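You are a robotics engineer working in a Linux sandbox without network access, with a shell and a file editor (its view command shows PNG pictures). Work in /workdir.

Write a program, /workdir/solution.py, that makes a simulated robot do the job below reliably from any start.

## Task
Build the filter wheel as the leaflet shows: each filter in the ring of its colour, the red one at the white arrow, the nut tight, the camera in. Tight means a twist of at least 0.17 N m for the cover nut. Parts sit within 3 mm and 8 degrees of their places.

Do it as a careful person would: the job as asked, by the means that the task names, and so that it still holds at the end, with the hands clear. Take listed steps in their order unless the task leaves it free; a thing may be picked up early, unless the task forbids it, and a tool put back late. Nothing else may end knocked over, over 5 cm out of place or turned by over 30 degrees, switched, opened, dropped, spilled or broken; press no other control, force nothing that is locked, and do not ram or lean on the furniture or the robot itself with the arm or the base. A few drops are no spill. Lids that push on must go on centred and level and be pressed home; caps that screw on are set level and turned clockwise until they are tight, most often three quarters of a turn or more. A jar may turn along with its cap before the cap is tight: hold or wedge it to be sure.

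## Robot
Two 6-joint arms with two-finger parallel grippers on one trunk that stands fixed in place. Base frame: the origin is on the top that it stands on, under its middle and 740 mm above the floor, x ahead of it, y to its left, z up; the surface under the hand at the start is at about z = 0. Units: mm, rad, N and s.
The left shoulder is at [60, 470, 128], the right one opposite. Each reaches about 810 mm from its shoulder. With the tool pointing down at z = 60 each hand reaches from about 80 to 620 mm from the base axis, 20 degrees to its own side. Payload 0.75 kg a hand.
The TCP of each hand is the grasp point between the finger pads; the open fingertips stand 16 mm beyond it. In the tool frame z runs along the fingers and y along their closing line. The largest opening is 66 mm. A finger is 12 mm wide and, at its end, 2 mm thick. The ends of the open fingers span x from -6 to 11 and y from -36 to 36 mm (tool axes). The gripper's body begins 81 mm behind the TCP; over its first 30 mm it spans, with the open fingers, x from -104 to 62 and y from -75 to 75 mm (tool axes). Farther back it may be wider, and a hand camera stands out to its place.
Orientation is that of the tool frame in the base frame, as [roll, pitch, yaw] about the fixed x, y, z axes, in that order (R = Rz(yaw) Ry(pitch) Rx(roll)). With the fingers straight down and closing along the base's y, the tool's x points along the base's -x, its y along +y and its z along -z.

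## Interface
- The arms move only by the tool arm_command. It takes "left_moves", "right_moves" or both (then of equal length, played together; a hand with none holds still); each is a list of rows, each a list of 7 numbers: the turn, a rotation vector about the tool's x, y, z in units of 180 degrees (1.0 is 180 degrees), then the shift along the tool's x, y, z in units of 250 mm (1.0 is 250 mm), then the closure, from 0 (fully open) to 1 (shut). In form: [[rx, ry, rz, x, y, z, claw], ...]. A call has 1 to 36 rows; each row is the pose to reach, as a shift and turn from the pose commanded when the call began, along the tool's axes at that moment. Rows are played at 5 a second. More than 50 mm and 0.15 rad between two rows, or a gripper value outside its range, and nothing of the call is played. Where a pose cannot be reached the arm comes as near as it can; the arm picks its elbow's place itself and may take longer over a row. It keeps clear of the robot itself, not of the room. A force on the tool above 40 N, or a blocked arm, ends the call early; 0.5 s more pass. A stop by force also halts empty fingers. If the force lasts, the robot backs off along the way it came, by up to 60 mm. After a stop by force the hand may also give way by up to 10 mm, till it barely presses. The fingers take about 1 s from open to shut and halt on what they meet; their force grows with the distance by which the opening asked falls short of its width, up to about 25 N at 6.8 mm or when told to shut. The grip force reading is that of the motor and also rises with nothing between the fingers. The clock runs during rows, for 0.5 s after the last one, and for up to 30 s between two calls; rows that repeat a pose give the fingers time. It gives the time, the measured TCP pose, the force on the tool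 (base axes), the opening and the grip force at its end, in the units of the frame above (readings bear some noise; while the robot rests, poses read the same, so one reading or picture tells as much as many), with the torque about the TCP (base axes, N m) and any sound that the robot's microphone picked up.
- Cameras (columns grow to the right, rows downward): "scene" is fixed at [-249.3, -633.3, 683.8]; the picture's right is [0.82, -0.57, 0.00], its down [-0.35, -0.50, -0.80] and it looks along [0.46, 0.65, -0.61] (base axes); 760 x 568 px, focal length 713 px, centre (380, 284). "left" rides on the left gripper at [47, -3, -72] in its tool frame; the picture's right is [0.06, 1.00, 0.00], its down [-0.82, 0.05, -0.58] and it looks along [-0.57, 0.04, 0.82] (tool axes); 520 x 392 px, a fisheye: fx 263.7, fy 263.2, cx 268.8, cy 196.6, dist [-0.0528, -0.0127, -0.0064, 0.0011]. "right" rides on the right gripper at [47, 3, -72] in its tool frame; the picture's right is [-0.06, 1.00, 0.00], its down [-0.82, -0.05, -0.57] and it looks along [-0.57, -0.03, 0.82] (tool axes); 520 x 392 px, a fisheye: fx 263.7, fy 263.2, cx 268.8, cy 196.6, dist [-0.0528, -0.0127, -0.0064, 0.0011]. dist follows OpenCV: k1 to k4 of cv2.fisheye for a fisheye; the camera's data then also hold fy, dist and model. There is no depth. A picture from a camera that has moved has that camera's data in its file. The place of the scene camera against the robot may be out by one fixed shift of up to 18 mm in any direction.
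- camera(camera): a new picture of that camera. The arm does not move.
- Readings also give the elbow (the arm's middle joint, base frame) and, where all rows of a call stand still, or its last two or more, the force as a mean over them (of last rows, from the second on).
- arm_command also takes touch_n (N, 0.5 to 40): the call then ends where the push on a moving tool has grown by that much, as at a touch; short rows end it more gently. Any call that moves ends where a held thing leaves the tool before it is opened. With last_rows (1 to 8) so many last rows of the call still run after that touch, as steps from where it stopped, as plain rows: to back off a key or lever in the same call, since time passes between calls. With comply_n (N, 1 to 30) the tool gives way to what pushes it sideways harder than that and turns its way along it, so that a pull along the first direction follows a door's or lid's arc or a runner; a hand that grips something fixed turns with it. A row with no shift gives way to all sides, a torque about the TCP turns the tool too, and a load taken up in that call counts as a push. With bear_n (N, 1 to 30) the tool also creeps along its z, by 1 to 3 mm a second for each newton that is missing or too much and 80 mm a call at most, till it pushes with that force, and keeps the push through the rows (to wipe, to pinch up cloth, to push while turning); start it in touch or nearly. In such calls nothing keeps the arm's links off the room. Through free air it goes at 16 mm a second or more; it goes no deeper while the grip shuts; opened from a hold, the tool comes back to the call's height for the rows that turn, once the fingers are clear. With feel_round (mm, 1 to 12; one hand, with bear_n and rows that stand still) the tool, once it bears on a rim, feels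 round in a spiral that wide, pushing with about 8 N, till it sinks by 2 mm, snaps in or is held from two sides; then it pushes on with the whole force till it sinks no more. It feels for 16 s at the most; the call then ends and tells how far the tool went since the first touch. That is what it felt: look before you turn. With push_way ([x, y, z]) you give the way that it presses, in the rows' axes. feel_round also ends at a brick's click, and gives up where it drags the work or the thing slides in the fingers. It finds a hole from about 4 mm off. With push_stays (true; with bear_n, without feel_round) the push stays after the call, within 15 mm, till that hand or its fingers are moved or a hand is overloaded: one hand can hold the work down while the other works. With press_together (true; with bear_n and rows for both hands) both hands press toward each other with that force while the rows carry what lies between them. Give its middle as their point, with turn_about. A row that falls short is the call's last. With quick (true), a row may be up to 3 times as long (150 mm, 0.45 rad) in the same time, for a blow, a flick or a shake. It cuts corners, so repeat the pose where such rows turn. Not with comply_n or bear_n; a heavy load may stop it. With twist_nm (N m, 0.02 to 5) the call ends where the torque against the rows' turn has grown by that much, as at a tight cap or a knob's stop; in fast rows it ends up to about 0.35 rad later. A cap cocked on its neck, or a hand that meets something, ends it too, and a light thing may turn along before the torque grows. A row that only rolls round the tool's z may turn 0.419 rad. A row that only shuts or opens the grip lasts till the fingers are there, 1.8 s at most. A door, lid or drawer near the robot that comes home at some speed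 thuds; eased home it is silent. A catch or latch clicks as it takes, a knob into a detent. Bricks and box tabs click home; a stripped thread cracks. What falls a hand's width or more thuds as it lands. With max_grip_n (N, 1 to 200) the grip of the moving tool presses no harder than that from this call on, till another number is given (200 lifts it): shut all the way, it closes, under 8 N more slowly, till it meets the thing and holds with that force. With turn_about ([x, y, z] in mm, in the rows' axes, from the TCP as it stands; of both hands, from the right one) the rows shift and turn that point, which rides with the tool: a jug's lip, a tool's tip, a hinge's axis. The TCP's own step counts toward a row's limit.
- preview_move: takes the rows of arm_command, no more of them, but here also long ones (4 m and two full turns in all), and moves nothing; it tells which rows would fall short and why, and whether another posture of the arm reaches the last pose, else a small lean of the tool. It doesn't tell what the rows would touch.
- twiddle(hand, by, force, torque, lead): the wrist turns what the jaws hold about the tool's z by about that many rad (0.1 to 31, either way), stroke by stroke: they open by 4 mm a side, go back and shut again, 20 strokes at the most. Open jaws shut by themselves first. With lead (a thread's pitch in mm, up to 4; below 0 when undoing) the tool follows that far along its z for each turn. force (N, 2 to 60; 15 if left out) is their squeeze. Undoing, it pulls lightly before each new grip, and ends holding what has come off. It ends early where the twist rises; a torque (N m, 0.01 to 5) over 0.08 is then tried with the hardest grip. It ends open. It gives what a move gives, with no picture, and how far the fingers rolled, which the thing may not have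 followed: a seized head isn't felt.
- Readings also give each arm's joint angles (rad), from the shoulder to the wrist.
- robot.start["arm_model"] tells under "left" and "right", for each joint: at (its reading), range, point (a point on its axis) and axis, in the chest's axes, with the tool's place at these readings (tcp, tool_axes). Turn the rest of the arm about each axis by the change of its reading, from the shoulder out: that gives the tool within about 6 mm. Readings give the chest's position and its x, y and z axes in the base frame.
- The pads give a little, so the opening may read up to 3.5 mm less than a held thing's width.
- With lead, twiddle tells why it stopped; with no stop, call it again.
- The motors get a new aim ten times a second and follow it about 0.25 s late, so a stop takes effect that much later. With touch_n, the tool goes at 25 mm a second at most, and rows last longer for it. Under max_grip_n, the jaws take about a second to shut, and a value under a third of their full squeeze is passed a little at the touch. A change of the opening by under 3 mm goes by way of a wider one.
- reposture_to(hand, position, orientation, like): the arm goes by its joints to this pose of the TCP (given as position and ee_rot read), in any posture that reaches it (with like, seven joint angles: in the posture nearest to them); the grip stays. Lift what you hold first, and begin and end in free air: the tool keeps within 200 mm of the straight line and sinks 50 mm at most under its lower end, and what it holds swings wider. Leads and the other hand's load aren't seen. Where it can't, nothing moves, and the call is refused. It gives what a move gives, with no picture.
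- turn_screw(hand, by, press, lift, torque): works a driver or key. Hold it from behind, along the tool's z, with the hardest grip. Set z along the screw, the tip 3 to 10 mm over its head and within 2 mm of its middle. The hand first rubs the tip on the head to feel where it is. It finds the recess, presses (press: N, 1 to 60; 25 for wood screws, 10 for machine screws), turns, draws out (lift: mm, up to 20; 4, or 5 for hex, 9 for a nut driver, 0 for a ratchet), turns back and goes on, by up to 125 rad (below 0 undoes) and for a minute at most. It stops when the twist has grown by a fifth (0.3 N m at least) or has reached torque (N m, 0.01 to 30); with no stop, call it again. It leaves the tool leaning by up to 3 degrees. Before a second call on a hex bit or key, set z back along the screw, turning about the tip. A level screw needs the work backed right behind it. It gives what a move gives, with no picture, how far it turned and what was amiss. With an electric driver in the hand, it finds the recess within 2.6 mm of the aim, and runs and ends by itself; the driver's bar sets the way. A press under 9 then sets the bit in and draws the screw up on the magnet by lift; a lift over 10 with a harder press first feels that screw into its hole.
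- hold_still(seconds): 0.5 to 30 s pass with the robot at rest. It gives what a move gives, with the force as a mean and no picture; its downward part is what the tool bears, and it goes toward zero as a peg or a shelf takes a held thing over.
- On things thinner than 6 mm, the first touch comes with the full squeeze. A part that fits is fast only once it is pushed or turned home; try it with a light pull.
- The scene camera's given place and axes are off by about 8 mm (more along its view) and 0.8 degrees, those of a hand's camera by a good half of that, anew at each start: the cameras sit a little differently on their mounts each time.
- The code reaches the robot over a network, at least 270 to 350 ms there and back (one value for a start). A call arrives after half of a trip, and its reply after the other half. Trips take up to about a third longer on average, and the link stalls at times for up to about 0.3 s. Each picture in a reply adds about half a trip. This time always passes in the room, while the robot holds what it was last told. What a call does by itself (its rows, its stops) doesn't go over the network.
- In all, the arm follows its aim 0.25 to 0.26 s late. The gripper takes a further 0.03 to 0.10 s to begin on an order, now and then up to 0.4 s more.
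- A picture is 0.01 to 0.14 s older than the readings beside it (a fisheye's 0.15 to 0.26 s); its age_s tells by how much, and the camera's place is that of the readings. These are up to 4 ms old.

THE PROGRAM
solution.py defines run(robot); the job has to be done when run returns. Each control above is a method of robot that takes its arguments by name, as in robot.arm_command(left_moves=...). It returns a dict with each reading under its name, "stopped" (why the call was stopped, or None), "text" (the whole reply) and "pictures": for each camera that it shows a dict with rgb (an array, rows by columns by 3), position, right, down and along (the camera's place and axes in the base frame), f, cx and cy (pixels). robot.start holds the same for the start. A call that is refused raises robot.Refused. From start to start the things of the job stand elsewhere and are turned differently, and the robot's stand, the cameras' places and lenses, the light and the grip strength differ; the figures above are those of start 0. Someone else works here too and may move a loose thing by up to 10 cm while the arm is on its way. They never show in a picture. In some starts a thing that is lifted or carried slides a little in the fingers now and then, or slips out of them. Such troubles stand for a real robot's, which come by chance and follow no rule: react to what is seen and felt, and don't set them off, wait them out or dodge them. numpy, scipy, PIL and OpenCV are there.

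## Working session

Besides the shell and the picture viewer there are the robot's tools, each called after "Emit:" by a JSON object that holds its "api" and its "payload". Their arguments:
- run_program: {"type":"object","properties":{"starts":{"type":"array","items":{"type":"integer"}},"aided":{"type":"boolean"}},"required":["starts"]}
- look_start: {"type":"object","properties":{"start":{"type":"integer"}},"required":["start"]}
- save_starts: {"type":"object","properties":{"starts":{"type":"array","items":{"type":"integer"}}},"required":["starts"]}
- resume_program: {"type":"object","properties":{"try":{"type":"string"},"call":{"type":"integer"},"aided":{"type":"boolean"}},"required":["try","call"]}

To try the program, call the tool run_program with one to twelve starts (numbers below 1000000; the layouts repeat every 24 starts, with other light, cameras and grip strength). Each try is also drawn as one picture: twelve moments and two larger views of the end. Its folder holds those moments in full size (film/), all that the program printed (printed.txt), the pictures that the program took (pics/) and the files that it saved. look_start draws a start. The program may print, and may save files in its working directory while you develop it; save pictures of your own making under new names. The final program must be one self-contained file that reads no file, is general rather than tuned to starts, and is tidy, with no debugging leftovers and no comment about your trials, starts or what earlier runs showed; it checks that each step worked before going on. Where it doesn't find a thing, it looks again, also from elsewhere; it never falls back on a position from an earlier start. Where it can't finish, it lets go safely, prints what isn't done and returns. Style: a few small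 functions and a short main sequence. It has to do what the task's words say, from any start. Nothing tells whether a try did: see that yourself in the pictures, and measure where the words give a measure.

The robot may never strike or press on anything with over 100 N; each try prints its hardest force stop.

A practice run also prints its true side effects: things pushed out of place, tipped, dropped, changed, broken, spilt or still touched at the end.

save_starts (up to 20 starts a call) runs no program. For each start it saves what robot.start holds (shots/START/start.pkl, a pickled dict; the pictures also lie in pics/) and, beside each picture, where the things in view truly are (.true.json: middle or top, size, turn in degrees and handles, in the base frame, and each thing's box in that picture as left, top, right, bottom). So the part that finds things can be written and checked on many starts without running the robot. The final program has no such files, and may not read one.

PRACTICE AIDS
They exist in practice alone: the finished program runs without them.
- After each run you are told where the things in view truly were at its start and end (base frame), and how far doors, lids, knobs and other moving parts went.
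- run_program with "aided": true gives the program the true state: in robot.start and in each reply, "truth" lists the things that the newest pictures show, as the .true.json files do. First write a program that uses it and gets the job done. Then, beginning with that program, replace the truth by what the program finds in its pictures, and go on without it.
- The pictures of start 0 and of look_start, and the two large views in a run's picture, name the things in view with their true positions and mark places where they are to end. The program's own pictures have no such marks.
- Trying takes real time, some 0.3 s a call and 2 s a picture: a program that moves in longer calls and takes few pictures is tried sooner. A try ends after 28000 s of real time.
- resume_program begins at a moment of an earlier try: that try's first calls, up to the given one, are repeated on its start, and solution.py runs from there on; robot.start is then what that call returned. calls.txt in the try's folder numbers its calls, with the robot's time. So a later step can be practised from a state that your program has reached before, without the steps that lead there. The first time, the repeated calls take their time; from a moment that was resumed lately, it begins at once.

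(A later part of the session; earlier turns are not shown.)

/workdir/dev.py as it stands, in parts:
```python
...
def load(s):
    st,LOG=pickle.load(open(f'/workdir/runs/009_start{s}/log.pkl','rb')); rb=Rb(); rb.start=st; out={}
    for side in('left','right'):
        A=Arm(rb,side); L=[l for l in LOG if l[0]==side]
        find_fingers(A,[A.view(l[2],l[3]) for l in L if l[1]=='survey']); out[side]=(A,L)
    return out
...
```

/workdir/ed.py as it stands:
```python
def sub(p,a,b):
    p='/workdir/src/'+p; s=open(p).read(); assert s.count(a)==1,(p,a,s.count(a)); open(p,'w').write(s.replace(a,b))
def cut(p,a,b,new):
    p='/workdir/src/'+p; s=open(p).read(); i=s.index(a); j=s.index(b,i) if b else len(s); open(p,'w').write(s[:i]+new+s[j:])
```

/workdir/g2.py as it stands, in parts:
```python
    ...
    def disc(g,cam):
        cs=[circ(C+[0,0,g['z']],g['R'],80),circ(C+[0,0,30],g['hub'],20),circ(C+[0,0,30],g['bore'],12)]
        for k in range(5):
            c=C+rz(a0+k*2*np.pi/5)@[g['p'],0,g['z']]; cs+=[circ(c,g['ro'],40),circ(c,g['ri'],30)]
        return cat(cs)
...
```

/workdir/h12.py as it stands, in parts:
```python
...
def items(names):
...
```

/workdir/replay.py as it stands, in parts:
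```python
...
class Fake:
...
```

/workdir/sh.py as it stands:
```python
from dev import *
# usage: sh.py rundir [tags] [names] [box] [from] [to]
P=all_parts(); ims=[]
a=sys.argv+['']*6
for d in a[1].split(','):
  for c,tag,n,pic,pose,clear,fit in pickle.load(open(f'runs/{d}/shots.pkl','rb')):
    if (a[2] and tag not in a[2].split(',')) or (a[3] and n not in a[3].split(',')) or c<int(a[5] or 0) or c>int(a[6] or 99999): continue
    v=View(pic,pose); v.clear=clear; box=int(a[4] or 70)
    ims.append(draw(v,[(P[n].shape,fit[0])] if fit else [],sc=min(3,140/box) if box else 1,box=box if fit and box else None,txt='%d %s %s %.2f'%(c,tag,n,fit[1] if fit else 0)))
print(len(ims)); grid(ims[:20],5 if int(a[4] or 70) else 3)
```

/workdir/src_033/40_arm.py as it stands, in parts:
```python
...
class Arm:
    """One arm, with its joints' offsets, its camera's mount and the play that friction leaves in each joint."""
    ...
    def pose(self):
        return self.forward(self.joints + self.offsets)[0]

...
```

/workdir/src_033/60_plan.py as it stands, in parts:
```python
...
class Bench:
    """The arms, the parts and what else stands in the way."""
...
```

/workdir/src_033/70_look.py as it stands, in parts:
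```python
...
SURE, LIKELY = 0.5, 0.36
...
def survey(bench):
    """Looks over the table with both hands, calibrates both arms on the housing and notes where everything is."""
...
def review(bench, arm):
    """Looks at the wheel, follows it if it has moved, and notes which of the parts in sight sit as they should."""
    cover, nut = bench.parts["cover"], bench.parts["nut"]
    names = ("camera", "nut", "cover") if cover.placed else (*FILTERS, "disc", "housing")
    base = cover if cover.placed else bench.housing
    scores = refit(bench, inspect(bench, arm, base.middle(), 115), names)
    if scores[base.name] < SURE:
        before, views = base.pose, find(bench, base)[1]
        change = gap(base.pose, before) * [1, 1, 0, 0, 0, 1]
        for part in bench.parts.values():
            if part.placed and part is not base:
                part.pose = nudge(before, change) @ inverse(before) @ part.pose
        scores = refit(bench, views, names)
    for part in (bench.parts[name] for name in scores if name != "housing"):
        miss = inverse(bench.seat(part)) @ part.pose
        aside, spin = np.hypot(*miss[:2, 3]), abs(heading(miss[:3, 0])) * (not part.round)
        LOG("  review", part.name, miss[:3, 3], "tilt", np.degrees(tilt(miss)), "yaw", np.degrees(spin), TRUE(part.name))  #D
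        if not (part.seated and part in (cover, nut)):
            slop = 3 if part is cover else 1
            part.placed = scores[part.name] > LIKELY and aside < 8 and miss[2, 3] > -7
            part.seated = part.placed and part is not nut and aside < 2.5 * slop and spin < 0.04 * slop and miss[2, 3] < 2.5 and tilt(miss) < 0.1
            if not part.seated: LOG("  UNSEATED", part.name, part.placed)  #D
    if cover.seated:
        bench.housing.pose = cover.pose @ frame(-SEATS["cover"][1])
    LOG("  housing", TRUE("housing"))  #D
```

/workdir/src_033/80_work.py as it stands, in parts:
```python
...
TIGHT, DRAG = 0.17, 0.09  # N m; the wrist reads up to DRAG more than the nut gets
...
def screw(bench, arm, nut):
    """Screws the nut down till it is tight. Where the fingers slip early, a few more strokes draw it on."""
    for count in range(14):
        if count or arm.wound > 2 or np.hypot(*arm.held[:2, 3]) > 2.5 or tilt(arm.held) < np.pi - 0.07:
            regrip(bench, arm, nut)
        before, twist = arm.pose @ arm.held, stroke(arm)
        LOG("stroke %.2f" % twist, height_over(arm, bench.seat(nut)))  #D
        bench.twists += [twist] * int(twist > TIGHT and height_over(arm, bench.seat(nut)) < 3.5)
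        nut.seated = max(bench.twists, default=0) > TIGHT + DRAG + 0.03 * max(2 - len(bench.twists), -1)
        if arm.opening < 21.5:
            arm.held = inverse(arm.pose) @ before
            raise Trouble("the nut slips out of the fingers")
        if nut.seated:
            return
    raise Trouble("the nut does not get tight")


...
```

```bash
cd /workdir; for s in 61 62 70 71 73; do echo == $s; grep -vE "    down|refit|lead|  short|  review|housing \(" runs/034_start$s/log.txt | grep -B4 -A6 TROUBLE | cut -c1-170; done
```

```text
== 61
 324  582 ===== cover 1
 329  596   UNSEATED disc False
 329  596 ===== disc 2
 334  611 find disc [263.6  57.3  20.5] 0.55 err [0.1 0.5 1.4] tilt 0.2/0 0
 374  705 TROUBLE the disc part is nowhere to be seen
 376  716 ===== disc 3
 381  727 find disc [263.6  57.3  20.5] 0.54 err [-0.   0.4  2.7] tilt 1.0/0 2 | err [-0.5  0.3  1.6] tilt 0.7/0 | err [-0.5  0.3  1.7] tilt 0.7/0
 382  727 cost 1.1 lean 0.0 [202.4 366.9   7.3]
 384  752 hover 0.44 0.53 err [-0.2  0.5  2.6] tilt 1.1/0
 390  762 at grip [-0.1 -0.   0.4  0.2 -0.1  0.1]
 392  763 in hand disc 0.49 [-0.9  0.4  1.   0.6 -0.6 -0.5] open 19.4
== 62
 466  825 at grip [ 0.1  0.2  1.2  0.1  0.1 -0.3]
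 468  827 in hand nut 0.53 [ 2.3  0.4  2.9  0.6 -9.8  0.6] open 23.7
 470  829 in hand nut 0.53 [-0.4  0.2  0.5  0.4 -1.   0.4] open 23.7
 472  832    > arm_command stopped in row 2 (right hand): the held thing left the tool; the commanded pose is now the measured one
 472  832 TROUBLE the right hand was stopped in row 2 (right hand): the held thing left the tool; the commanded pose is now the measured one
 478  843 ===== nut 2
 487  864 REVERSED
 487  864 find nut [ 220.7 -413.3   18.3] 0.78 err [ 1.5 -1.8  1.1] tilt 2.0/0 2 | err [ 1.3 -1.3  2.2] tilt 3.4/0 | err [  -4.9 -104.2   15.1] tilt 70.1/0 | err [ 1.4 -2
 490  864 cost 13.8 lean 0.0 None
 494  879 hover 0.68 0.74 err [ 1.5 -1.6  1.7] tilt 0.9/0
 497  886    > arm_command stopped in row 7 (right hand): the force on the tool changed by as much as was asked; the commanded pose now lies on the row's line, as far alo
 497  886 TROUBLE the right hand was stopped in row 7 (right hand): the force on the tool changed by as much as was asked; the commanded pose now lies on the row's line, 
 503  896 ===== nut 3
 512  917 find nut [ 218.1 -415.9    9.3] 0.85 err [ 2.  -1.7  3. ] tilt 2.1/0 2 | err [ 1.7 -1.5  2.6] tilt 2.7/0 | err [   7.2 -115.     9.9] tilt 27.9/0 | err [ 2.3 -3
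 514  917 cost 19.6 lean 0.0 None
 518  929 hover 0.77 0.73 err [ 1.6 -1.7  2.3] tilt 1.9/0
 527  943 at grip [0.5 0.4 1.6 0.  0.  0.1]
 528  944    > arm_command stops so far: 1, the hardest at 40 N stopped in row 1 (right hand): the force on the tool passed its limit at 40 N (the readings are from after
== 70
 322  582 at grip [ 0.8 -1.2  2.9 -0.2 -1.   0.5]
 324  584 in hand red 0.80 [ 0.2 -0.2 -0.4 -0.4 -0.2  0. ] open 30.4
 326  586 in hand red 0.80 [-0.3 -0.1  0.3  0.1 -0.8  0. ] open 30.4
 328  590    > arm_command stopped in row 10 (left hand): the held thing left the tool; the commanded pose is now the measured one
 328  590 TROUBLE the left hand was stopped in row 10 (left hand): the held thing left the tool; the commanded pose is now the measured one
 334  602 ===== red 2
 343  627 find red [217.9  92.6  15.2] 0.87 err [-0.8  0.9  1.6] tilt 1.5/0 4 | err [0.7 1.3 8.8] tilt 3.6/0 | err [-0.9  0.9  1.4] tilt 1.3/0 | err [-4.6  4.1  8.8] tilt
 344  627 cost 2.6 lean 0.0 None
 346  642 hover 0.84 0.86 err [-0.8  0.9  1.7] tilt 1.8/0
 353  652 at grip [ 0.2  0.4 -0.9 -0.1 -0.1  0.1]
 355  654 in hand red 0.75 [-0.  -0.2 -0.6  0.1  1.1 -0. ] open 30.4
== 71
 326  613 ===== cover 1
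 335  638 find cover [ 105.9 -203.7   12.7] 0.86 err [ 9.  -1.5  2.6] tilt 3.9/4 2 | err [ 9.1 -1.4  2.6] tilt 4.1/4 | err [ 9.  -1.6  2.6] tilt 3.8/4
 336  638 cost 1.5 lean 0.0 None
 339  650 hover 0.58 0.04 err [ 40.  -47.5   6.6] tilt 4.0/0
 339  650 TROUBLE the cover part is no longer where it was
 343  660 ===== cover 2
 351  678 find cover [ 105.8 -203.9   12.7] 0.05 err [ 38.4 -47.7  -2.6] tilt 2.7/0 0 | err [ 9.9 -1.  -0.7] tilt 0.6/0 | err [ 9.3 -1.5 -0.5] tilt 0.7/0
 355  686 find cover [  76.7 -157.8    7.9] 0.77 err [ 9.7 -1.  -0.4] tilt 0.5/0 2 | err [ 9.7 -1.1 -0.7] tilt 0.5/0 | err [ 9.7  0.1 -1.3] tilt 0.3/0
 356  686 cost 1.8 lean 0.0 None
 358  695 hover 0.78 0.86 err [ 9.4 -1.  -0.3] tilt 0.5/0
 364  705 at grip [ 0.1 -0.4 -0.3 -0.  -0.1 -0.1]
--
 565 1066 at grip [ 0.3 -0.1  0.6  0.2 -0.4 -0.2]
 567 1068 in hand camera 0.76 [ 0.4  0.2 -1.   0.1  0.1 -0. ] open 35.3
 569 1070 in hand camera 0.90 [-0.1  0.1  3.  -0.2 -0.1  0. ] open 35.3
 570 1072    > arm_command stopped in row 1 (right hand): the held thing left the tool; the commanded pose is now the measured one
 570 1072 TROUBLE the right hand was stopped in row 1 (right hand): the held thing left the tool; the commanded pose is now the measured one
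 576 1082 ===== camera 2
 584 1098 find camera [ 331.3 -327.1   43. ] 0.50 err [-0.  -0.5  1.1] tilt 3.1/0 1 | err [-0.7  0.7 -0.7] tilt 3.6/0
 585 1098 cost 0.8 lean 0.0 None
 587 1106 hover 0.54 0.75 err [ 0.7  0.3 -0.2] tilt 0.9/0
 596 1121 at grip [-0.3 -1.  -0.6 -0.4  0.1  0.1]
 598 1122 in hand camera 0.80 [-0.8  0.2 -0.4  0.   0.   0. ] open 35.7
== 73
 566 1001 in hand nut 0.76 [-0.2  0.1 -0.9  0.1 -0.5 -0.1] open 23.5
 567 1004    > arm_command stopped in row 5 (right hand): the held thing left the tool; the commanded pose is now the measured one
 567 1004   turned -2.34 twist -0.06 [-2.6, -6.7, -1.4] 0.0 21.7 stopped in row 5 (right hand): the held thing left the tool;
 568 1005 stroke 0.00 4.2
 568 1005 TROUBLE the nut slips out of the fingers
 575 1022 ===== nut 2
 579 1031   UNSEATED nut True
 584 1047 find nut [258.3  54.8  64.2] 0.83 err [ 2.9 -0.1  2. ] tilt 1.1/0 2 | err [ 3.1 -0.1  2.2] tilt 0.4/0 | err [3.1 0.1 1.3] tilt 0.8/0 | err [ 20.  -12.9 -34.5] t
 585 1047 cost 0.7 lean 0.0 None
 587 1056 hover 0.80 0.86 err [3.1 0.1 2.3] tilt 2.1/0
 591 1063 at grip [-0.1 -0.4  0.8 -0.1 -0.   0. ]
```

```bash
cd /workdir && grep -vE "    down|lead|  short" runs/034_start61/log.txt | sed -n '/===== cover 1/,/===== cover 2/p' | cut -c1-170 | head -60; echo; grep -vE "    down|lead|  short" runs/034_start62/log.txt | grep -E "^ 5[23][0-9] " | cut -c1-250;  grep -vE "    down|lead|  short" runs/034_start73/log.txt | sed -n '/over seat.*nut\|===== nut 1/,/===== camera/p' | cut -c1-150 | grep -E "stroke|regrip|TROUBLE|over seat"
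```

```text
 324  582 ===== cover 1
 329  596   refit red 0.79 [-0.2  0.1  1.3 -0.9  0.8  0. ]
 329  596   refit yellow 0.88 [-0.7  0.1  1.5 -0.8  1.4  0. ]
 329  596   refit green 0.84 [-0.6 -0.   1.  -0.8  0.4 -0. ]
 329  596   refit blue 0.65 [-0.4  0.   0.6 -0.1  0.8  0. ]
 329  596   refit purple 0.68 [ 0.   0.1  1.2 -0.8 -0.1 -0. ]
 329  596   refit disc 0.32 [-0.2 -0.2  1.   0.1  0.4 -0.1]
 329  596   refit housing 0.87 [-0.5 -0.1  0.8 -0.   0.6 -0.2]
 329  596   review red [ 0.1  0.8 -1.3] tilt 0.2 yaw 0.0 ([223.0, 60.0, 25.0], 118.0, 0, [19.0, 32.0])
 329  596   review yellow [-0.3 -0.4 -1.4] tilt 0.1 yaw 0.0 ([252.0, 20.0, 25.0], -115.0, 0, [19.0, 32.0])
 329  596   review green [ 0.2 -0.4 -1.3] tilt 0.5 yaw 0.0 ([299.0, 35.0, 25.0], -133.0, 0, [19.0, 32.0])
 329  596   review blue [ 0.4  0.7 -1.5] tilt 0.8 yaw 0.0 ([299.0, 85.0, 25.0], -173.0, 0, [19.0, 32.0])
 329  596   review purple [ 0.3  0.1 -1.4] tilt 1.4 yaw 0.0 ([251.0, 100.0, 25.0], 1.0, 0, [19.0, 32.0])
 329  596   review disc [-0.2  0.1  0.5] tilt 0.2 yaw 0.4 ([265.0, 60.0, 28.0], -90.0, 0, [17.0, 38.0])
 329  596   UNSEATED disc False
 329  596   housing ([265.0, 60.0, 39.0], -90.0, 0, [9.0, 68.0])
 329  596 ===== disc 2
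 334  611 find disc [263.6  57.3  20.5] 0.55 err [0.1 0.5 1.4] tilt 0.2/0 0
 374  705 TROUBLE the disc part is nowhere to be seen
 376  716 ===== disc 3
 381  727 find disc [263.6  57.3  20.5] 0.54 err [-0.   0.4  2.7] tilt 1.0/0 2 | err [-0.5  0.3  1.6] tilt 0.7/0 | err [-0.5  0.3  1.7] tilt 0.7/0
 382  727 cost 1.1 lean 0.0 [202.4 366.9   7.3]
 384  752 hover 0.44 0.53 err [-0.2  0.5  2.6] tilt 1.1/0
 390  762 at grip [-0.1 -0.   0.4  0.2 -0.1  0.1]
 392  763 in hand disc 0.49 [-0.9  0.4  1.   0.6 -0.6 -0.5] open 19.4
 397  771 in hand disc 0.12 [ 0.4  0.3 -0.6 -0.7  3.9  0.2] open 19.4
 404  784 ===== disc 4
 408  792 find disc [199.8 368.1   7.7] 0.56 err [5.2 2.1 2.2] tilt 0.8/0 2 | err [5.5 1.8 1.9] tilt 0.6/0 | err [4.8 2.6 1.8] tilt 0.8/0
 409  792 cost 2.5 lean 0.0 None
 412  817 hover 0.55 0.57 err [5.5 2.1 2.2] tilt 0.5/0
 417  826 at grip [-0.2  0.5  0.3  0.   0.2 -0.1]
 419  827 in hand disc 0.58 [-0.5  0.5 -0.3  0.1 -0.1 -0.1] open 19.4
 421  830 in hand disc 0.53 [-1.4  0.1  0.  -0.2 -5.4  0.2] open 19.4
 424  835 in hand disc 0.57 [ -4.   -0.1   1.4  -1.3 -16.9   6.5] open 19.2
 426  838 over seat [-0.3  0.1 53.6  0.2  0.3 -0.2] ([265.0, 60.0, 81.0], -90.0, 1, [69.0, 93.0]) ([265.0, 60.0, 39.0], -90.0, 0, [9.0, 68.0])
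 452  877   refit red 0.71 [ 0.1 -0.1  0.2  1.  -0.5  0. ]
 452  877   refit yellow 0.68 [-0.5  0.6  0.4  0.8  0.9 -0. ]
 452  877   refit green 0.67 [-0.2 -0.  -0.3  1.   0.1  0. ]
 452  877   refit blue 0.63 [ 0.2 -1.1  0.6 -1.1  0.3  0. ]
 452  877   refit purple 0.63 [-0.3 -0.4  0.7 -0.6  1.9 -0. ]
 452  877   refit disc 0.59 [ 0.4 -0.4  0.1  0.3 -1.1 -0.1]
 452  877   refit housing 0.78 [ 0.5  0.   0.   0.5 -0.3 -0.1]
 452  877   review red [-0.1  0.8 -0.2] tilt 1.0 yaw 0.0 ([223.0, 60.0, 25.0], 118.0, 0, [19.0, 32.0])
 452  877   review yellow [-0.9  0.5 -0.1] tilt 1.5 yaw 0.0 ([251.0, 20.0, 25.0], -118.0, 0, [19.0, 32.0])
 452  877   review green [-0.2  0.2 -1.2] tilt 0.5 yaw 0.0 ([298.0, 35.0, 25.0], -134.0, 0, [19.0, 32.0])
 452  877   review blue [-0.   0.3 -0.6] tilt 0.9 yaw 0.0 ([299.0, 85.0, 25.0], -173.0, 0, [19.0, 32.0])
 452  877   review purple [-0.7 -0.  -0.1] tilt 1.7 yaw 0.0 ([252.0, 100.0, 25.0], -1.0, 0, [19.0, 32.0])
 452  877   review disc [-0.2 -0.2 -0.2] tilt 0.4 yaw 0.0 ([266.0, 60.0, 28.0], -90.0, 0, [17.0, 38.0])
 452  877   housing ([265.0, 60.0, 39.0], -90.0, 0, [9.0, 68.0])
 452  877 ===== cover 2

 527  943 at grip [0.5 0.4 1.6 0.  0.  0.1]
 528  944    > arm_command stops so far: 1, the hardest at 40 N stopped in row 1 (right hand): the force on the tool passed its limit at 40 N (the readings are from after the stop); the commanded pose is now the measured one
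 529  944 in hand nut 0.54 [-0.4  0.4  0.9  0.8  0.9 -0.1] open 23.3
 531  947 in hand nut 0.43 [ 0.5  0.1 -0.5  0.1  1.2 -0. ] open 23.3
 534  953 in hand nut 0.79 [ 0.1 -0.   1.3 -0.1  1.3  0. ] open 23.1
 534  953   refit cover 0.63 [-0.4  0.1 -0.1 -0.1 -0.   0.1]
 535  955 over seat [ 0.1 -0.2 16.2 -0.3  0.   0.1] ([265.0, -39.0, 80.0], -121.0, 1, [72.0, 87.0]) ([275.0, -40.0, 41.0], -90.0, 0, [25.0, 56.0])
 431  767 over seat [-0.1 -0.3 18.3 -0.5  0.3 -0.1] ([265.0, 59.0, 81.0], -28.0, 1, [74.0, 89.0]) ([275.0, 60.0, 41.0], -90.0, 0, [25.0, 56.0])
 440  782 stroke 0.10 5.4
 444  789 regrip 0.59 [-0.4 -0.2 -4.6  1.   0.1  0. ] 5.5 ([265.0, 59.0, 69.0], 160.0, 0, [62.0, 77.0]) ([275.0, 59.0, 41.0], -90.0, 0, [25.0, 56.0])
 457  813 stroke 0.08 4.7
 461  820 regrip 0.70 [-0.5 -1.7 -1.1  0.7  0.2  0. ] 4.8 ([265.0, 60.0, 68.0], -171.0, 0, [61.0, 76.0]) ([275.0, 60.0, 41.0], -90.0, 0, [25.0, 56.0])
 474  844 stroke 0.09 3.5
 478  851 regrip 0.72 [ 0.5 -0.8 -2.9 -0.9 -0.9 -0. ] 3.8 ([265.0, 60.0, 67.0], -139.0, 0, [60.0, 75.0]) ([275.0, 60.0, 41.0], -90.0, 0, [25.0, 56.0])
 488  872 stroke 0.12 3.3
 492  878 regrip 0.67 [ 1.4  2.1 -1.1  1.5  0.2  0. ] 3.5 ([266.0, 60.0, 66.0], -111.0, 0, [59.0, 74.0]) ([275.0, 60.0, 41.0], -90.0, 0, [25.0, 56.0])
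 505  904 stroke 0.11 1.9
 509  911 regrip 0.65 [ 0.8 -0.6 -8.7  0.9  0.4  0. ] 2.1 ([266.0, 60.0, 65.0], -81.0, 0, [58.0, 73.0]) ([275.0, 60.0, 41.0], -90.0, 0, [25.0, 56.0])
 522  934 stroke 0.12 1.6
 526  941 regrip 0.72 [-0.7 -0.9 -3.6 -1.3 -0.4 -0. ] 1.7 ([266.0, 61.0, 64.0], -50.0, 0, [57.0, 72.0]) ([275.0, 61.0, 41.0], -90.0, 0, [25.0, 56.0])
 538  965 stroke 0.09 -0.1
 542  972 regrip 0.53 [ 0.6 -0.7 -6.7  0.8  0.4  0. ] 0.4 ([266.0, 61.0, 64.0], -21.0, 0, [56.0, 71.0]) ([276.0, 61.0, 41.0], -90.0, 0, [25.0, 56.0])
 555  988 stroke 0.27 3.0
 558  992 regrip 0.63 [ 1.8 -1.1 -6.3 -0.3 -0.8 -0. ] 3.6 ([266.0, 61.0, 63.0], -46.0, 0, [56.0, 71.0]) ([275.0, 61.0, 41.0], -90.0, 0, [25.0, 56.0])
 568 1005 stroke 0.00 4.2
 568 1005 TROUBLE the nut slips out of the fingers
 600 1074 stroke 0.29 -1.1
```

```bash
cd /workdir && export OMP_NUM_THREADS=1; python3 sh.py 034_start61 refit,find disc 140 320 382
```

```text
8
```

View /workdir/v/a.png

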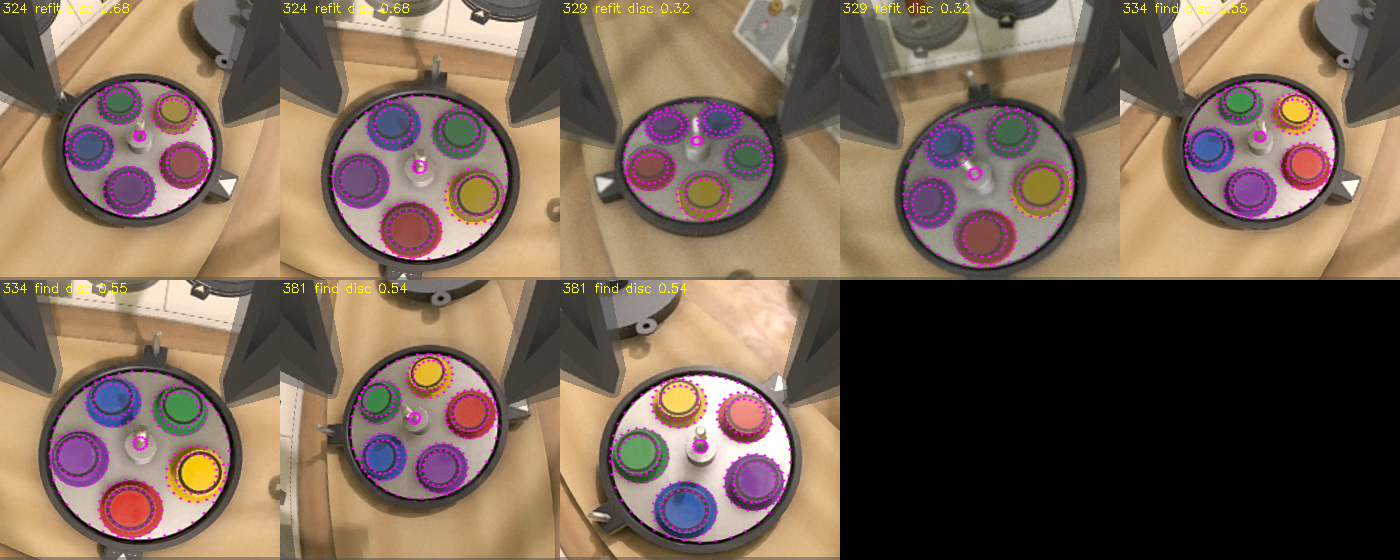

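```bash
cd /workdir && cat > nutlog.py <<'E'
import sys,re
for d in sys.argv[1:]:
    L=open(d+'/log.txt').read().split('\n'); strokes=[[]]; g=0
    for l in L:
        m=re.search(r'turned (\S+) twist (\S+) \[(.*?)\] (\S+) (\S+) (\S+)',l)
        if m: strokes[-1].append((float(m[1]),float(m[2]),m[6]!='None',float(m[4]),float(m[3].split(',')[2]))); g=m[5]
        if re.search(r'^\s*\d+\s+\d+ stroke',l): strokes.append([])
    strokes=[s for s in strokes if s]
    free=sorted(t for s in strokes if max(x[1] for x in s)<0.16 for a,t,st,o,f in s if not st)
    if not free: continue
    print(d[5:],'grip',g,'free %.2f/%.2f/%.2f'%(free[0],free[len(free)//2],free[-1]),' || '.join(' '.join('%.2f:%d%s'%(a,100*t,'*'*st) for a,t,st,o,f in s[-6:])+' F%.0f'%s[-1][4] for s in strokes if max(x[1] for x in s)>=0.16))
E
python3 nutlog.py runs/034* runs/033* runs/028* runs/029_start10
```

```text
034_start58 grip 24.1 free 0.05/0.08/0.13 -1.51:-10* -1.44:31 -1.35:24 F6
034_start59 grip 22.2 free 0.03/0.08/0.13 -1.30:8 0.20:12 1.70:6 2.90:22 F12 || -2.43:-15* -2.36:21 -2.28:23 -2.19:34 F2
034_start61 grip 32.6 free 0.03/0.07/0.11 -1.32:3 -0.79:-23* -0.72:35 F9
034_start62 grip 31.9 free 0.01/0.08/0.12 -2.78:-19* -2.72:40 F7
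034_start67 grip 33.1 free 0.00/0.07/0.11 -1.67:-20* -1.61:25 -1.53:36 F7
034_start70 grip 24.8 free 0.03/0.07/0.12 -1.73:-14* -1.67:37 F5
034_start71 grip 33.2 free 0.03/0.07/0.14 -1.65:-24* -1.59:32 -1.50:41 F8
034_start73 grip 27.9 free 0.05/0.08/0.12 -2.40:-20* -2.33:27 -2.25:27 -2.15:27 -2.06:21 F11 || 0.15:-19* 0.22:20 0.31:12 0.55:-17* 0.62:28 0.71:22 F9
034_start74 grip 20.8 free 0.02/0.09/0.12 -1.32:22 -1.23:27 -1.14:43 F10
034_start75 grip 31.3 free 0.04/0.08/0.14 -1.87:-21* -1.81:32 -1.72:38 F9
033_start17 grip 32.1 free 0.03/0.09/0.13 -1.72:-20* -1.67:39 F6
033_start18 grip 29.0 free 0.03/0.08/0.12 -2.25:-18* -2.19:28 -2.10:32 F4
033_start20 grip 33.2 free 0.02/0.07/0.13 -2.53:-16* -2.46:40 F5
033_start21 grip 30.7 free 0.03/0.06/0.09 -1.33:7 0.17:8 1.68:7 2.05:-24* 2.11:30 2.21:35 F4
028_start15 grip 32.7 free 0.05/0.08/0.14 -2.28:-10* -2.21:24 -2.12:28 -2.03:33 F7
028_start48 grip 33.4 free 0.04/0.08/0.11 -2.12:-8* -2.05:25 -1.97:35 F6
028_start52 grip 32.8 free 0.05/0.09/0.12 -1.41:-22* -1.34:27 -1.26:35 F4
028_start54 grip 20.9 free 0.04/0.07/0.14 2.23:-16* 2.30:32 2.39:26 2.48:18 2.57:14 2.90:25 F6
028_start56 grip 33.2 free 0.05/0.09/0.12 -1.30:11 0.20:7 1.19:-24* 1.25:39 F9
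028_start57 grip 32.9 free 0.02/0.09/0.13 -1.31:10 0.19:9 1.69:13 2.64:-26* 2.70:35 F8
028_start7 grip 27.7 free 0.01/0.07/0.11 -2.15:-13* -2.09:27 -2.00:36 F8
029_start10 grip 33.4 free 0.01/0.09/0.12 -1.79:-24* -1.73:30 -1.64:44 F6
```

```bash
cd /workdir && cat > e1.py <<'E'
from ed import *
sub('70_look.py','''part.placed = scores[part.name] > LIKELY and aside < 8 and miss[2, 3] > -7''','''seen = scores[part.name] > LIKELY or part.name == "disc"  # The filters hide most of the disc.
            part.placed = seen and aside < 8 and miss[2, 3] > -7''')
sub('80_work.py','''> TIGHT + DRAG + 0.03 * max(2 - len(bench.twists), -1)''','''> TIGHT + DRAG + 0.012 * max(5 - len(bench.twists), -1)''')
sub('80_work.py','''for count in range(14):''','''for count in range(16):''')
E
python3 e1.py; ./build.sh dbg.py; python3 ins.py runs/034* | cut -c5-420; grep -c "no clear" runs/034*/log.txt | tr '\n' ' '; grep -h cpu runs/034*/log.txt | tr '\n' ' '
```

```text
1340 solution.py
/034_start58  | disc: -0.4(9)  | purple: -0.2(10)  | blue: 0.1(11)  | green: 0.5(12) U-green  | green: -0.9(6)  | yellow: 0.4(6)  | red: 1.5(10)  | cover: 0.1(10)  | nut: 6.2(9)  | camera: -0.7(8)
/034_start59  | disc: 36.7(11) f24.5 -0.0(8)  | purple: -0.4(8)  | blue: -0.7(8)  | green: 0.8(7)  | yellow: 1.6(12)  | red: -0.4(8)  | cover: 13.7(2) f0.5  | nut: 1.6(10)  | nut: 6.6(8)  | camera: -0.4(7)
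/034_start61  | disc: -0.3(9)  | purple: 1.8(8) -0.7(6)  | blue: 0.3(6)  | green: -0.1(8)  | yellow: 0.3(10)  | red: -0.6(11)  | cover: U-disc  | disc: T  | disc: -2.5(33)  | disc: -0.3(10)  | cover: 2.0(7) 1.8(7) 2.3(7) 1.0(10)  | nut: 4.6(3)  | camera: 0.6(6)
/034_start62  | disc: 36.8(9) f-0.4  | purple: 0.4(9)  | blue: -0.0(6)  | green: 4.4(8) 4.1(8) -0.3(10)  | yellow: -0.5(12)  | red: 3.2(8) 3.1(8) 3.2(6) 4.3(8) 3.7(9) 3.5(6) 3.4(7) -0.4(12)  | cover: 0.6(6)  | nut: T  | nut: T  | nut: 6.0(6)  | camera: 9.0(7) -0.8(9)
/034_start67  | disc: 0.1(10)  | purple: T  | purple: -0.5(9)  | blue: -0.1(7)  | green: -0.2(11)  | yellow: -0.2(8)  | red: -0.1(6)  | cover: 0.6(11)  | nut: 5.9(8)  | camera: 0.1(10)
/034_start70  | disc: 37.1(8) f-0.1  | purple: -0.1(6)  | blue: 3.0(6) 2.8(6) 2.4(11) 0.0(9)  | green: 2.1(10) -0.3(11)  | yellow: 0.3(7)  | red: T  | red: 0.7(6)  | cover: 0.6(12)  | nut: 11.8(8) 6.3(13)  | camera: -0.3(7)
/034_start71  | disc: 36.8(10) f-0.3  | purple: -0.8(10)  | blue: -0.8(12)  | green: -0.6(6)  | yellow: 4.0(6) 0.1(7)  | red: 0.0(9)  | cover: T  | cover: 0.5(11)  | nut: 11.5(11) 5.8(9)  | camera: T  | camera: -0.6(10)
/034_start73  | disc: -0.3(11)  | purple: 3.1(12) -0.9(11)  | blue: -0.5(10)  | green: -0.2(6)  | yellow: -0.0(12)  | red: 4.0(7) 2.2(8) 3.2(6) -1.5(6)  | cover: 1.7(2) 0.9(6)  | nut: 6.3(7) T  | nut: U-nut  | camera: 0.1(8)
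/034_start74  | disc: T  | disc: -1.2(8)  | purple: 0.1(6)  | blue: -0.7(8)  | green: 0.4(6)  | yellow: -0.3(9)  | red: 0.4(6)  | cover: 0.4(7)  | nut: 0.4(11)  | nut: 6.7(7)  | camera: -0.7(9)
/034_start75  | disc: 37.2(7) f0.0  | purple: 2.5(8) 2.9(9) 4.6(7) -0.1(9)  | blue: -0.3(11)  | green: 3.8(8) 3.7(8) 3.8(8) -0.3(9)  | yellow: -0.5(7)  | red: 2.5(10) 1.6(6) U-red  | red: -1.8(9)  | cover: 0.1(7)  | nut: 1.9(13)  | nut: 5.5(11)  | camera: -0.5(8)
runs/034_start58/log.txt:0 runs/034_start59/log.txt:0 runs/034_start61/log.txt:0 runs/034_start62/log.txt:0 runs/034_start67/log.txt:0 runs/034_start70/log.txt:1 runs/034_start71/log.txt:0 runs/034_start73/log.txt:0 runs/034_start74/log.txt:0 runs/034_start75/log.txt:0  627 1153 cpu 123.2  597 1116 cpu 117.6  751 1370 cpu 195.7  704 1265 cpu 131.2  571 1033 cpu 117.0  647 1146 cpu 126.3  627 1170 cpu 126.8  657 1172 cpu 121.5  619 1124 cpu 135.7  686 1202 cpu 135.0 
```

Emit:
{"api": "run_program", "payload": {"starts": [72,76,77,78,79,80,81,84,87,88,89,90], "aided": true}}

```text
start 72: the program ran to its end; ended at 1336 s after 658 calls; force stops 0; side effects: none; picture: runs/035_start72/film.png
truly, at the start (base frame, mm): filter disc middle [285.0, 128.0, 20.0], turned -40.0 degrees; red filter middle [123.0, 262.0, 6.0], turned 177.0 degrees; yellow filter middle [119.0, 167.0, 6.0], turned 88.0 degrees; green filter middle [360.0, 268.0, 15.0], turned -133.0 degrees; blue filter middle [253.0, 238.0, 15.0], turned -90.0 degrees; purple filter middle [247.0, 302.0, 15.0], turned -180.0 degrees; wheel cover middle [77.0, -185.0, 16.0], turned -175.0 degrees; planet camera middle [321.0, -373.0, 39.0], turned 65.0 degrees; cover nut middle [209.0, -367.0, 17.0], turned -139.0 degrees;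 wheel housing middle [265.0, -40.0, 39.0], turned -90.0 degrees; filter wheel leaflet middle [504.0, -57.0, 133.0], turned -95.0 degrees; filter wheel board middle [265.0, -40.0, 5.0], turned -90.0 degrees; yellow plug middle [378.0, -466.0, 7.0], turned -90.0 degrees; yellow lead middle [263.0, -498.0, 3.0]; yellow plug middle [378.0, -530.0, 7.0], turned -90.0 degrees
truly, at the end (base frame, mm): filter disc middle [268.0, -37.0, 28.0], turned -90.0 degrees; red filter middle [226.0, -37.0, 25.0], turned 86.0 degrees; yellow filter middle [255.0, -77.0, 25.0], turned 72.0 degrees; green filter middle [302.0, -62.0, 25.0], turned -167.0 degrees; blue filter middle [301.0, -12.0, 25.0], turned 174.0 degrees; purple filter middle [255.0, 3.0, 25.0], turned 122.0 degrees; wheel cover middle [277.0, -37.0, 41.0], turned -91.0 degrees; planet camera middle [225.0, -36.0, 74.0], turned 126.0 degrees; cover nut middle [268.0, -37.0, 63.0], turned -161.0 degrees; yellow plug middle [378.0, -466.0, 7.0], turned -90.0 degrees; yellow plug middle [378.0, -530.0, 7.0], turned -90.0 degrees; red plug middle [376.0, -591.0, 7.0], turned -90.0 degrees; yellow lead middle [263.0, -498.0, 3.0]; red plug middle [376.0, -655.0, 7.0], turned -90.0 degrees; red lead middle [263.0, -623.0, 3.0]; green plug middle [378.0, -716.0, 7.0], turned -90.0 degrees
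The filter wheel is built.

start 76: the simulator could not run this start; take another

start 77: the simulator could not run this start; take another

start 78: the simulator could not run this start; take another

start 79: the simulator could not run this start; take another

start 80: the program ran to its end; ended at 1438 s after 681 calls; force stops 0; side effects: none; picture: runs/035_start80/film.png
truly, at the start (base frame, mm): filter disc middle [285.0, 228.0, 20.0], turned -40.0 degrees; red filter middle [250.0, 461.0, 6.0], turned -179.0 degrees; yellow filter middle [193.0, 295.0, 15.0], turned -90.0 degrees; green filter middle [302.0, 351.0, 15.0], turned 101.0 degrees; blue filter middle [253.0, 338.0, 15.0], turned -90.0 degrees; purple filter middle [434.0, 400.0, 6.0], turned -46.0 degrees; wheel cover middle [163.0, -213.0, 25.0], turned 83.0 degrees; planet camera middle [424.0, -237.0, 30.0], turned 158.0 degrees; cover nut middle [151.0, -329.0, 8.0], turned 84.0 degrees; wheel housing middle [264.0, 60.0, 39.0], turned -90.0 degrees; filter wheel board middle [265.0, 60.0, 5.0], turned -90.0 degrees; filter wheel leaflet middle [502.0, 50.0, 133.0], turned -88.0 degrees; yellow plug middle [378.0, -366.0, 7.0], turned -90.0 degrees; yellow lead middle [263.0, -398.0, 3.0]
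truly, at the end (base frame, mm): filter disc middle [267.0, 63.0, 28.0], turned -91.0 degrees; red filter middle [224.0, 64.0, 25.0], turned -146.0 degrees; yellow filter middle [253.0, 23.0, 25.0], turned -95.0 degrees; green filter middle [300.0, 37.0, 25.0], turned 133.0 degrees; blue filter middle [302.0, 87.0, 25.0], turned -67.0 degrees; purple filter middle [255.0, 103.0, 25.0], turned 121.0 degrees; wheel cover middle [277.0, 63.0, 41.0], turned -91.0 degrees; planet camera middle [226.0, 65.0, 74.0], turned -166.0 degrees; cover nut middle [267.0, 63.0, 63.0], turned -118.0 degrees; red plug middle [376.0, -491.0, 7.0], turned -90.0 degrees; yellow plug middle [378.0, -430.0, 7.0], turned -90.0 degrees; red plug middle [376.0, -555.0, 7.0], turned -90.0 degrees; yellow plug middle [378.0, -366.0, 7.0], turned -90.0 degrees; red lead middle [263.0, -523.0, 3.0]; yellow lead middle [263.0, -398.0, 3.0]; green plug middle [378.0, -616.0, 7.0], turned -90.0 degrees
Trying again: the disc part is not properly in the fingers
Trying again: the right hand was stopped in row 13 (right hand): the held thing left the tool; the commanded pose is now the measured one
The filter wheel is built.

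start 81: the program ran to its end; ended at 1199 s after 574 calls; force stops 0; side effects: none; picture: runs/035_start81/film.png
truly, at the start (base frame, mm): filter disc middle [217.0, 188.0, 20.0], turned 5.0 degrees; red filter middle [158.0, 320.0, 12.0], turned -35.0 degrees; yellow filter middle [93.0, 150.0, 6.0], turned 7.0 degrees; green filter middle [320.0, 290.0, 15.0], turned -90.0 degrees; blue filter middle [253.0, 288.0, 15.0], turned -90.0 degrees; purple filter middle [278.0, 466.0, 6.0], turned 53.0 degrees; wheel cover middle [269.0, -168.0, 25.0], turned -90.0 degrees; planet camera middle [293.0, -380.0, 30.0], turned 168.0 degrees; cover nut middle [227.0, -333.0, 17.0], turned -148.0 degrees; wheel housing middle [264.0, 10.0, 39.0], turned -90.0 degrees; filter wheel leaflet middle [509.0, 19.0, 133.0], turned -89.0 degrees; filter wheel board middle [265.0, 10.0, 5.0], turned -90.0 degrees; yellow plug middle [377.0, -416.0, 7.0], turned -90.0 degrees; yellow lead middle [263.0, -448.0, 3.0]; yellow plug middle [377.0, -480.0, 7.0], turned -90.0 degrees
truly, at the end (base frame, mm): filter disc middle [267.0, 15.0, 28.0], turned -91.0 degrees; red filter middle [224.0, 16.0, 25.0], turned 5.0 degrees; yellow filter middle [253.0, -25.0, 25.0], turned 101.0 degrees; green filter middle [300.0, -9.0, 25.0], turned -105.0 degrees; blue filter middle [301.0, 40.0, 25.0], turned -65.0 degrees; purple filter middle [254.0, 55.0, 25.0], turned 113.0 degrees; wheel cover middle [276.0, 16.0, 41.0], turned -91.0 degrees; planet camera middle [225.0, 17.0, 74.0], turned -172.0 degrees; cover nut middle [267.0, 15.0, 63.0], turned -146.0 degrees; yellow plug middle [377.0, -480.0, 7.0], turned -90.0 degrees; yellow plug middle [377.0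, -416.0, 7.0], turned -90.0 degrees; red plug middle [376.0, -541.0, 7.0], turned -90.0 degrees; yellow lead middle [263.0, -448.0, 3.0]; red plug middle [376.0, -605.0, 7.0], turned -90.0 degrees; red lead middle [263.0, -573.0, 3.0]; green plug middle [378.0, -666.0, 7.0], turned -90.0 degrees
The filter wheel is built.

start 84: the simulator could not run this start; take another

start 87: the simulator could not run this start; take another

start 88: the program ran to its end; ended at 1283 s after 626 calls; force stops 0; side effects: none; picture: runs/035_start88/film.png
truly, at the start (base frame, mm): filter disc middle [285.0, 127.0, 20.0], turned -40.0 degrees; red filter middle [218.0, 307.0, 15.0], turned -121.0 degrees; yellow filter middle [193.0, 195.0, 15.0], turned -90.0 degrees; green filter middle [475.0, 198.0, 6.0], turned -42.0 degrees; blue filter middle [264.0, 252.0, 15.0], turned -69.0 degrees; purple filter middle [465.0, 273.0, 6.0], turned 75.0 degrees; wheel cover middle [229.0, -223.0, 25.0], turned -77.0 degrees; planet camera middle [303.0, -456.0, 21.0], turned 168.0 degrees; cover nut middle [231.0, -368.0, 17.0], turned 15.0 degrees; filter wheel leaflet middle [506.0, -96.0, 133.0], turned -90.0 degrees; wheel housing middle [264.0, -40.0, 39.0], turned -90.0 degrees; filter wheel board middle [265.0, -40.0, 5.0], turned -90.0 degrees; yellow plug middle [378.0, -466.0, 7.0], turned -90.0 degrees; yellow lead middle [263.0, -498.0, 3.0]; yellow plug middle [377.0, -530.0, 7.0], turned -90.0 degrees; red plug middle [376.0, -591.0, 7.0], turned -90.0 degrees
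truly, at the end (base frame, mm): filter disc middle [267.0, -36.0, 28.0], turned -92.0 degrees; red filter middle [225.0, -35.0, 25.0], turned 39.0 degrees; yellow filter middle [253.0, -76.0, 25.0], turned -104.0 degrees; green filter middle [300.0, -62.0, 25.0], turned 8.0 degrees; blue filter middle [301.0, -12.0, 25.0], turned 179.0 degrees; purple filter middle [255.0, 4.0, 25.0], turned 58.0 degrees; wheel cover middle [276.0, -36.0, 41.0], turned -91.0 degrees; planet camera middle [224.0, -35.0, 74.0], turned 136.0 degrees; cover nut middle [266.0, -36.0, 63.0], turned 0.0 degrees; yellow plug middle [378.0, -466.0, 7.0], turned -90.0 degrees; yellow plug middle [377.0, -530.0, 7.0], turned -90.0 degrees; yellow lead middle [263.0, -498.0, 3.0]; red plug middle [376.0, -591.0, 7.0], turned -90.0 degrees; red plug middle [376.0, -655.0, 7.0], turned -90.0 degrees; red lead middle [263.0, -623.0, 3.0]; green plug middle [378.0, -716.0, 7.0], turned -90.0 degrees
Trying again: the blue part is no longer where it was
The filter wheel is built.

start 89: the simulator could not run this start; take another

start 90: the program ran to its end; ended at 1264 s after 605 calls; force stops 0; side effects: none; picture: runs/035_start90/film.png
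truly, at the start (base frame, mm): filter disc middle [285.0, 128.0, 20.0], turned -40.0 degrees; red filter middle [203.0, 285.0, 15.0], turned -90.0 degrees; yellow filter middle [193.0, 195.0, 15.0], turned -90.0 degrees; green filter middle [410.0, 290.0, 6.0], turned -64.0 degrees; blue filter middle [253.0, 238.0, 15.0], turned -90.0 degrees; purple filter middle [260.0, 334.0, 11.0], turned 114.0 degrees; wheel cover middle [129.0, -250.0, 22.0], turned 177.0 degrees; planet camera middle [290.0, -394.0, 39.0], turned -7.0 degrees; cover nut middle [198.0, -399.0, 17.0], turned -60.0 degrees; wheel housing middle [265.0, -40.0, 39.0], turned -90.0 degrees; filter wheel leaflet middle [503.0, -46.0, 133.0], turned -89.0 degrees; filter wheel board middle [265.0, -40.0, 5.0], turned -90.0 degrees; yellow plug middle [378.0, -466.0, 7.0], turned -90.0 degrees; yellow lead middle [263.0, -498.0, 3.0]; yellow plug middle [378.0, -530.0, 7.0], turned -90.0 degrees
truly, at the end (base frame, mm): filter disc middle [268.0, -35.0, 28.0], turned -91.0 degrees; red filter middle [225.0, -35.0, 25.0], turned -101.0 degrees; yellow filter middle [254.0, -76.0, 25.0], turned -109.0 degrees; green filter middle [301.0, -61.0, 25.0], turned -77.0 degrees; blue filter middle [301.0, -11.0, 25.0], turned -145.0 degrees; purple filter middle [254.0, 5.0, 25.0], turned -32.0 degrees; wheel cover middle [277.0, -36.0, 41.0], turned -91.0 degrees; planet camera middle [226.0, -35.0, 74.0], turned 42.0 degrees; cover nut middle [267.0, -35.0, 63.0], turned -75.0 degrees; yellow plug middle [378.0, -466.0, 7.0], turned -90.0 degrees; yellow plug middle [378.0, -530.0, 7.0], turned -90.0 degrees; yellow lead middle [263.0, -498.0, 3.0]; red plug middle [376.0, -591.0, 7.0], turned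 -90.0 degrees; red plug middle [376.0, -655.0, 7.0], turned -90.0 degrees; red lead middle [263.0, -623.0, 3.0]; green plug middle [378.0, -716.0, 7.0], turned -90.0 degrees
Trying again: the right hand was stopped in row 8 (right hand): the held thing left the tool; the commanded pose is now the measured one
The filter wheel is built.
```

```bash
cd /workdir; ls -la runs | grep 035; for s in 76 77 78 79 84 87 89; do ls runs/035_start$s 2>/dev/null | tr '\n' ' '; tail -2 runs/035_start$s/log.txt 2>/dev/null | cut -c1-150; done; df -h /workdir | tail -1; du -sh runs; free -m | head -2; grep -vE "    down|refit|lead|  short|  review|housing \(" runs/035_start80/log.txt | grep -B5 -A3 TROUBLE | cut -c1-150
```

```text
drwxr-xr-x   4 agent agent 4096 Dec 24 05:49 035_start72
drwxr-xr-x   4 agent agent 4096 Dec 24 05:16 035_start76
drwxr-xr-x   4 agent agent 4096 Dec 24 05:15 035_start77
drwxr-xr-x   4 agent agent 4096 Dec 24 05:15 035_start78
drwxr-xr-x   4 agent agent 4096 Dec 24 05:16 035_start79
drwxr-xr-x   4 agent agent 4096 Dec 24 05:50 035_start80
drwxr-xr-x   4 agent agent 4096 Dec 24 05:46 035_start81
drwxr-xr-x   4 agent agent 4096 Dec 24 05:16 035_start84
drwxr-xr-x   4 agent agent 4096 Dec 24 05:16 035_start87
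drwxr-xr-x   4 agent agent 4096 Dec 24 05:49 035_start88
drwxr-xr-x   4 agent agent 4096 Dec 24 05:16 035_start89
drwxr-xr-x   4 agent agent 4096 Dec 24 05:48 035_start90
log.txt pics printed.txt solution.py   73  166 lead yellow err [-0.2  0.5 -2.8] tilt 5.8/0
  73  166 lead red err [ 0.3  1.9 -2.8] tilt 1.4/0
log.txt pics printed.txt solution.py   72  163 sightings 0.85 0.82 0.90 0.86 0.46 0.86 0.84 0.91 0.90 0.90 0.90 0.78 0.85 0.84
log.txt pics printed.txt solution.py   73  158 lead red err [-1.6  1.3  1.1] tilt 2.5/0
  73  158 lead cover err [-6.6 -6.   0.4] tilt 5.4/5
log.txt pics printed.txt solution.py   73  160 lead blue err [-2.   0.9 -1.5] tilt 6.2/0
  73  160 lead green err [-1.5  1.3  1.5] tilt 35.2/36
log.txt pics printed.txt solution.py log.txt pics printed.txt solution.py   73  158 lead blue err [ 2.5  1.4 -4.9] tilt 6.2/0 err [ -27.9 -279.1    3.1] tilt 22.4/0
  73  158 lead green err [ 1.9 -1.  -2.9] tilt 6.0/0
log.txt pics printed.txt solution.py   73  157 lead red err [ 2.7 -0.6  1.1] tilt 4.6/0
  73  157 lead cover err [-1.3  8.9  1.1] tilt 0.2/0
/dev/vda        252G   12G   70G  15% /
9.3G	runs
               total        used        free      shared  buff/cache   available
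Mem:            3984         374        2971          13         880        3609
  78  167 cost 2.0 lean 0.0 None
  80  194 hover 0.84 0.83 err [-0.6 -0.4  0.8] tilt 0.2/0
  89  210 at grip [-1.   0.5 -1.3  0.3  0.4 -0.2]
  91  212 in hand disc 0.84 [-0.8  0.3 -0.7 -0.2  0.   0.1] open 19.0
  93  215 in hand disc 0.24 [  1.8  -0.3   6.   -0.3 -20.1  -0.2] open 0.0
  93  215 TROUBLE the disc part is not properly in the fingers
  94  217    > arm_command stopped in row 1 (left hand): the held thing left the tool; the commanded pose is now the measured one
  99  229 ===== disc 2
 103  237 find disc [283.8 226.6  12. ] 0.84 err [-0.3  0.4  1.2] tilt 0.2/0 2 | err [-0.5  0.5  0.5] tilt 0.3/0 | err [-0.1  0.1  0.9] tilt 0.2/0
--
 379  811 hover 0.80 0.78 err [ 7.7 -1.6  0.8] tilt 0.3/0
 394  836 at grip [ 1.   1.3  1.2  0.3 -0.3 -0.4]
 396  838 in hand cover 0.75 [ 0.2 -0.2 -0.3  0.2 -0.2  0.4] open 25.6
 398  841 in hand cover 0.77 [-0.  -0.1  0.  -0.1  0.  -0.2] open 25.6
 400  848    > arm_command stopped in row 13 (right hand): the held thing left the tool; the commanded pose is now the measured one
 400  848 TROUBLE the right hand was stopped in row 13 (right hand): the held thing left the tool; the commanded pose is now the measured one
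 406  861 ===== cover 2
 410  872 find cover [ 201.8 -119.5   17.6] 0.18 err [67.4 26.8  9.2] tilt 58.4/0 0 | err [6.6 4.7 1.3] tilt 0.3/0 | err [6.2 5.  1.1] tilt 0.1/0
 414  895 find cover [ 186.8 -158.8   17. ] 0.82 err [6.4 4.8 0.9] tilt 0.4/0 2 | err [6.4 4.8 1. ] tilt 0.2/0 | err [6.3 4.7 0.9] tilt 0.7/0
```

```bash
cd /workdir && export OMP_NUM_THREADS=1; cat > mem.py <<'E'
from replay import *
import resource
def rss(t): print(t,resource.getrusage(resource.RUSAGE_SELF).ru_maxrss//1024,'MB','%.0f s'%time.process_time())
rss('imports')
def pics2(d):
    for f in sorted(glob.glob(f'{d}/pics/*.png'),key=lambda f:int(os.path.basename(f).split('_')[0]))[:40]:
        p=json.load(open(f[:-4]+'.json')) ; p['rgb']=np.array(Image.open(f).convert('RGB')); n,side=os.path.basename(f)[:-4].split('_')
        yield int(n),side,p
import replay; replay.pics=pics2
dev.LOG=lambda *a:None; dev.ERR=lambda *a:''; Arm.move=fake_move
f=Fake('runs/035_start80'); f.Refused=KeyError; rss('pics'); b=Bench(f); survey(b); rss('survey')
print([ (n,p.pose[:3,3].round(2)) for n,p in b.parts.items()][:5])
E
python3 mem.py
```

```text
imports 98 MB 1 s
pics 127 MB 1 s
survey 412 MB 50 s
[('housing', array([261.75,  59.26,   7.49])), ('disc', array([281.54, 226.3 ,   7.97])), ('cover', array([ 168.04, -214.93,    7.75])), ('nut', array([ 146.36, -328.37,    3.12])), ('camera', array([ 417.68, -238.94,    4.2 ]))]
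```

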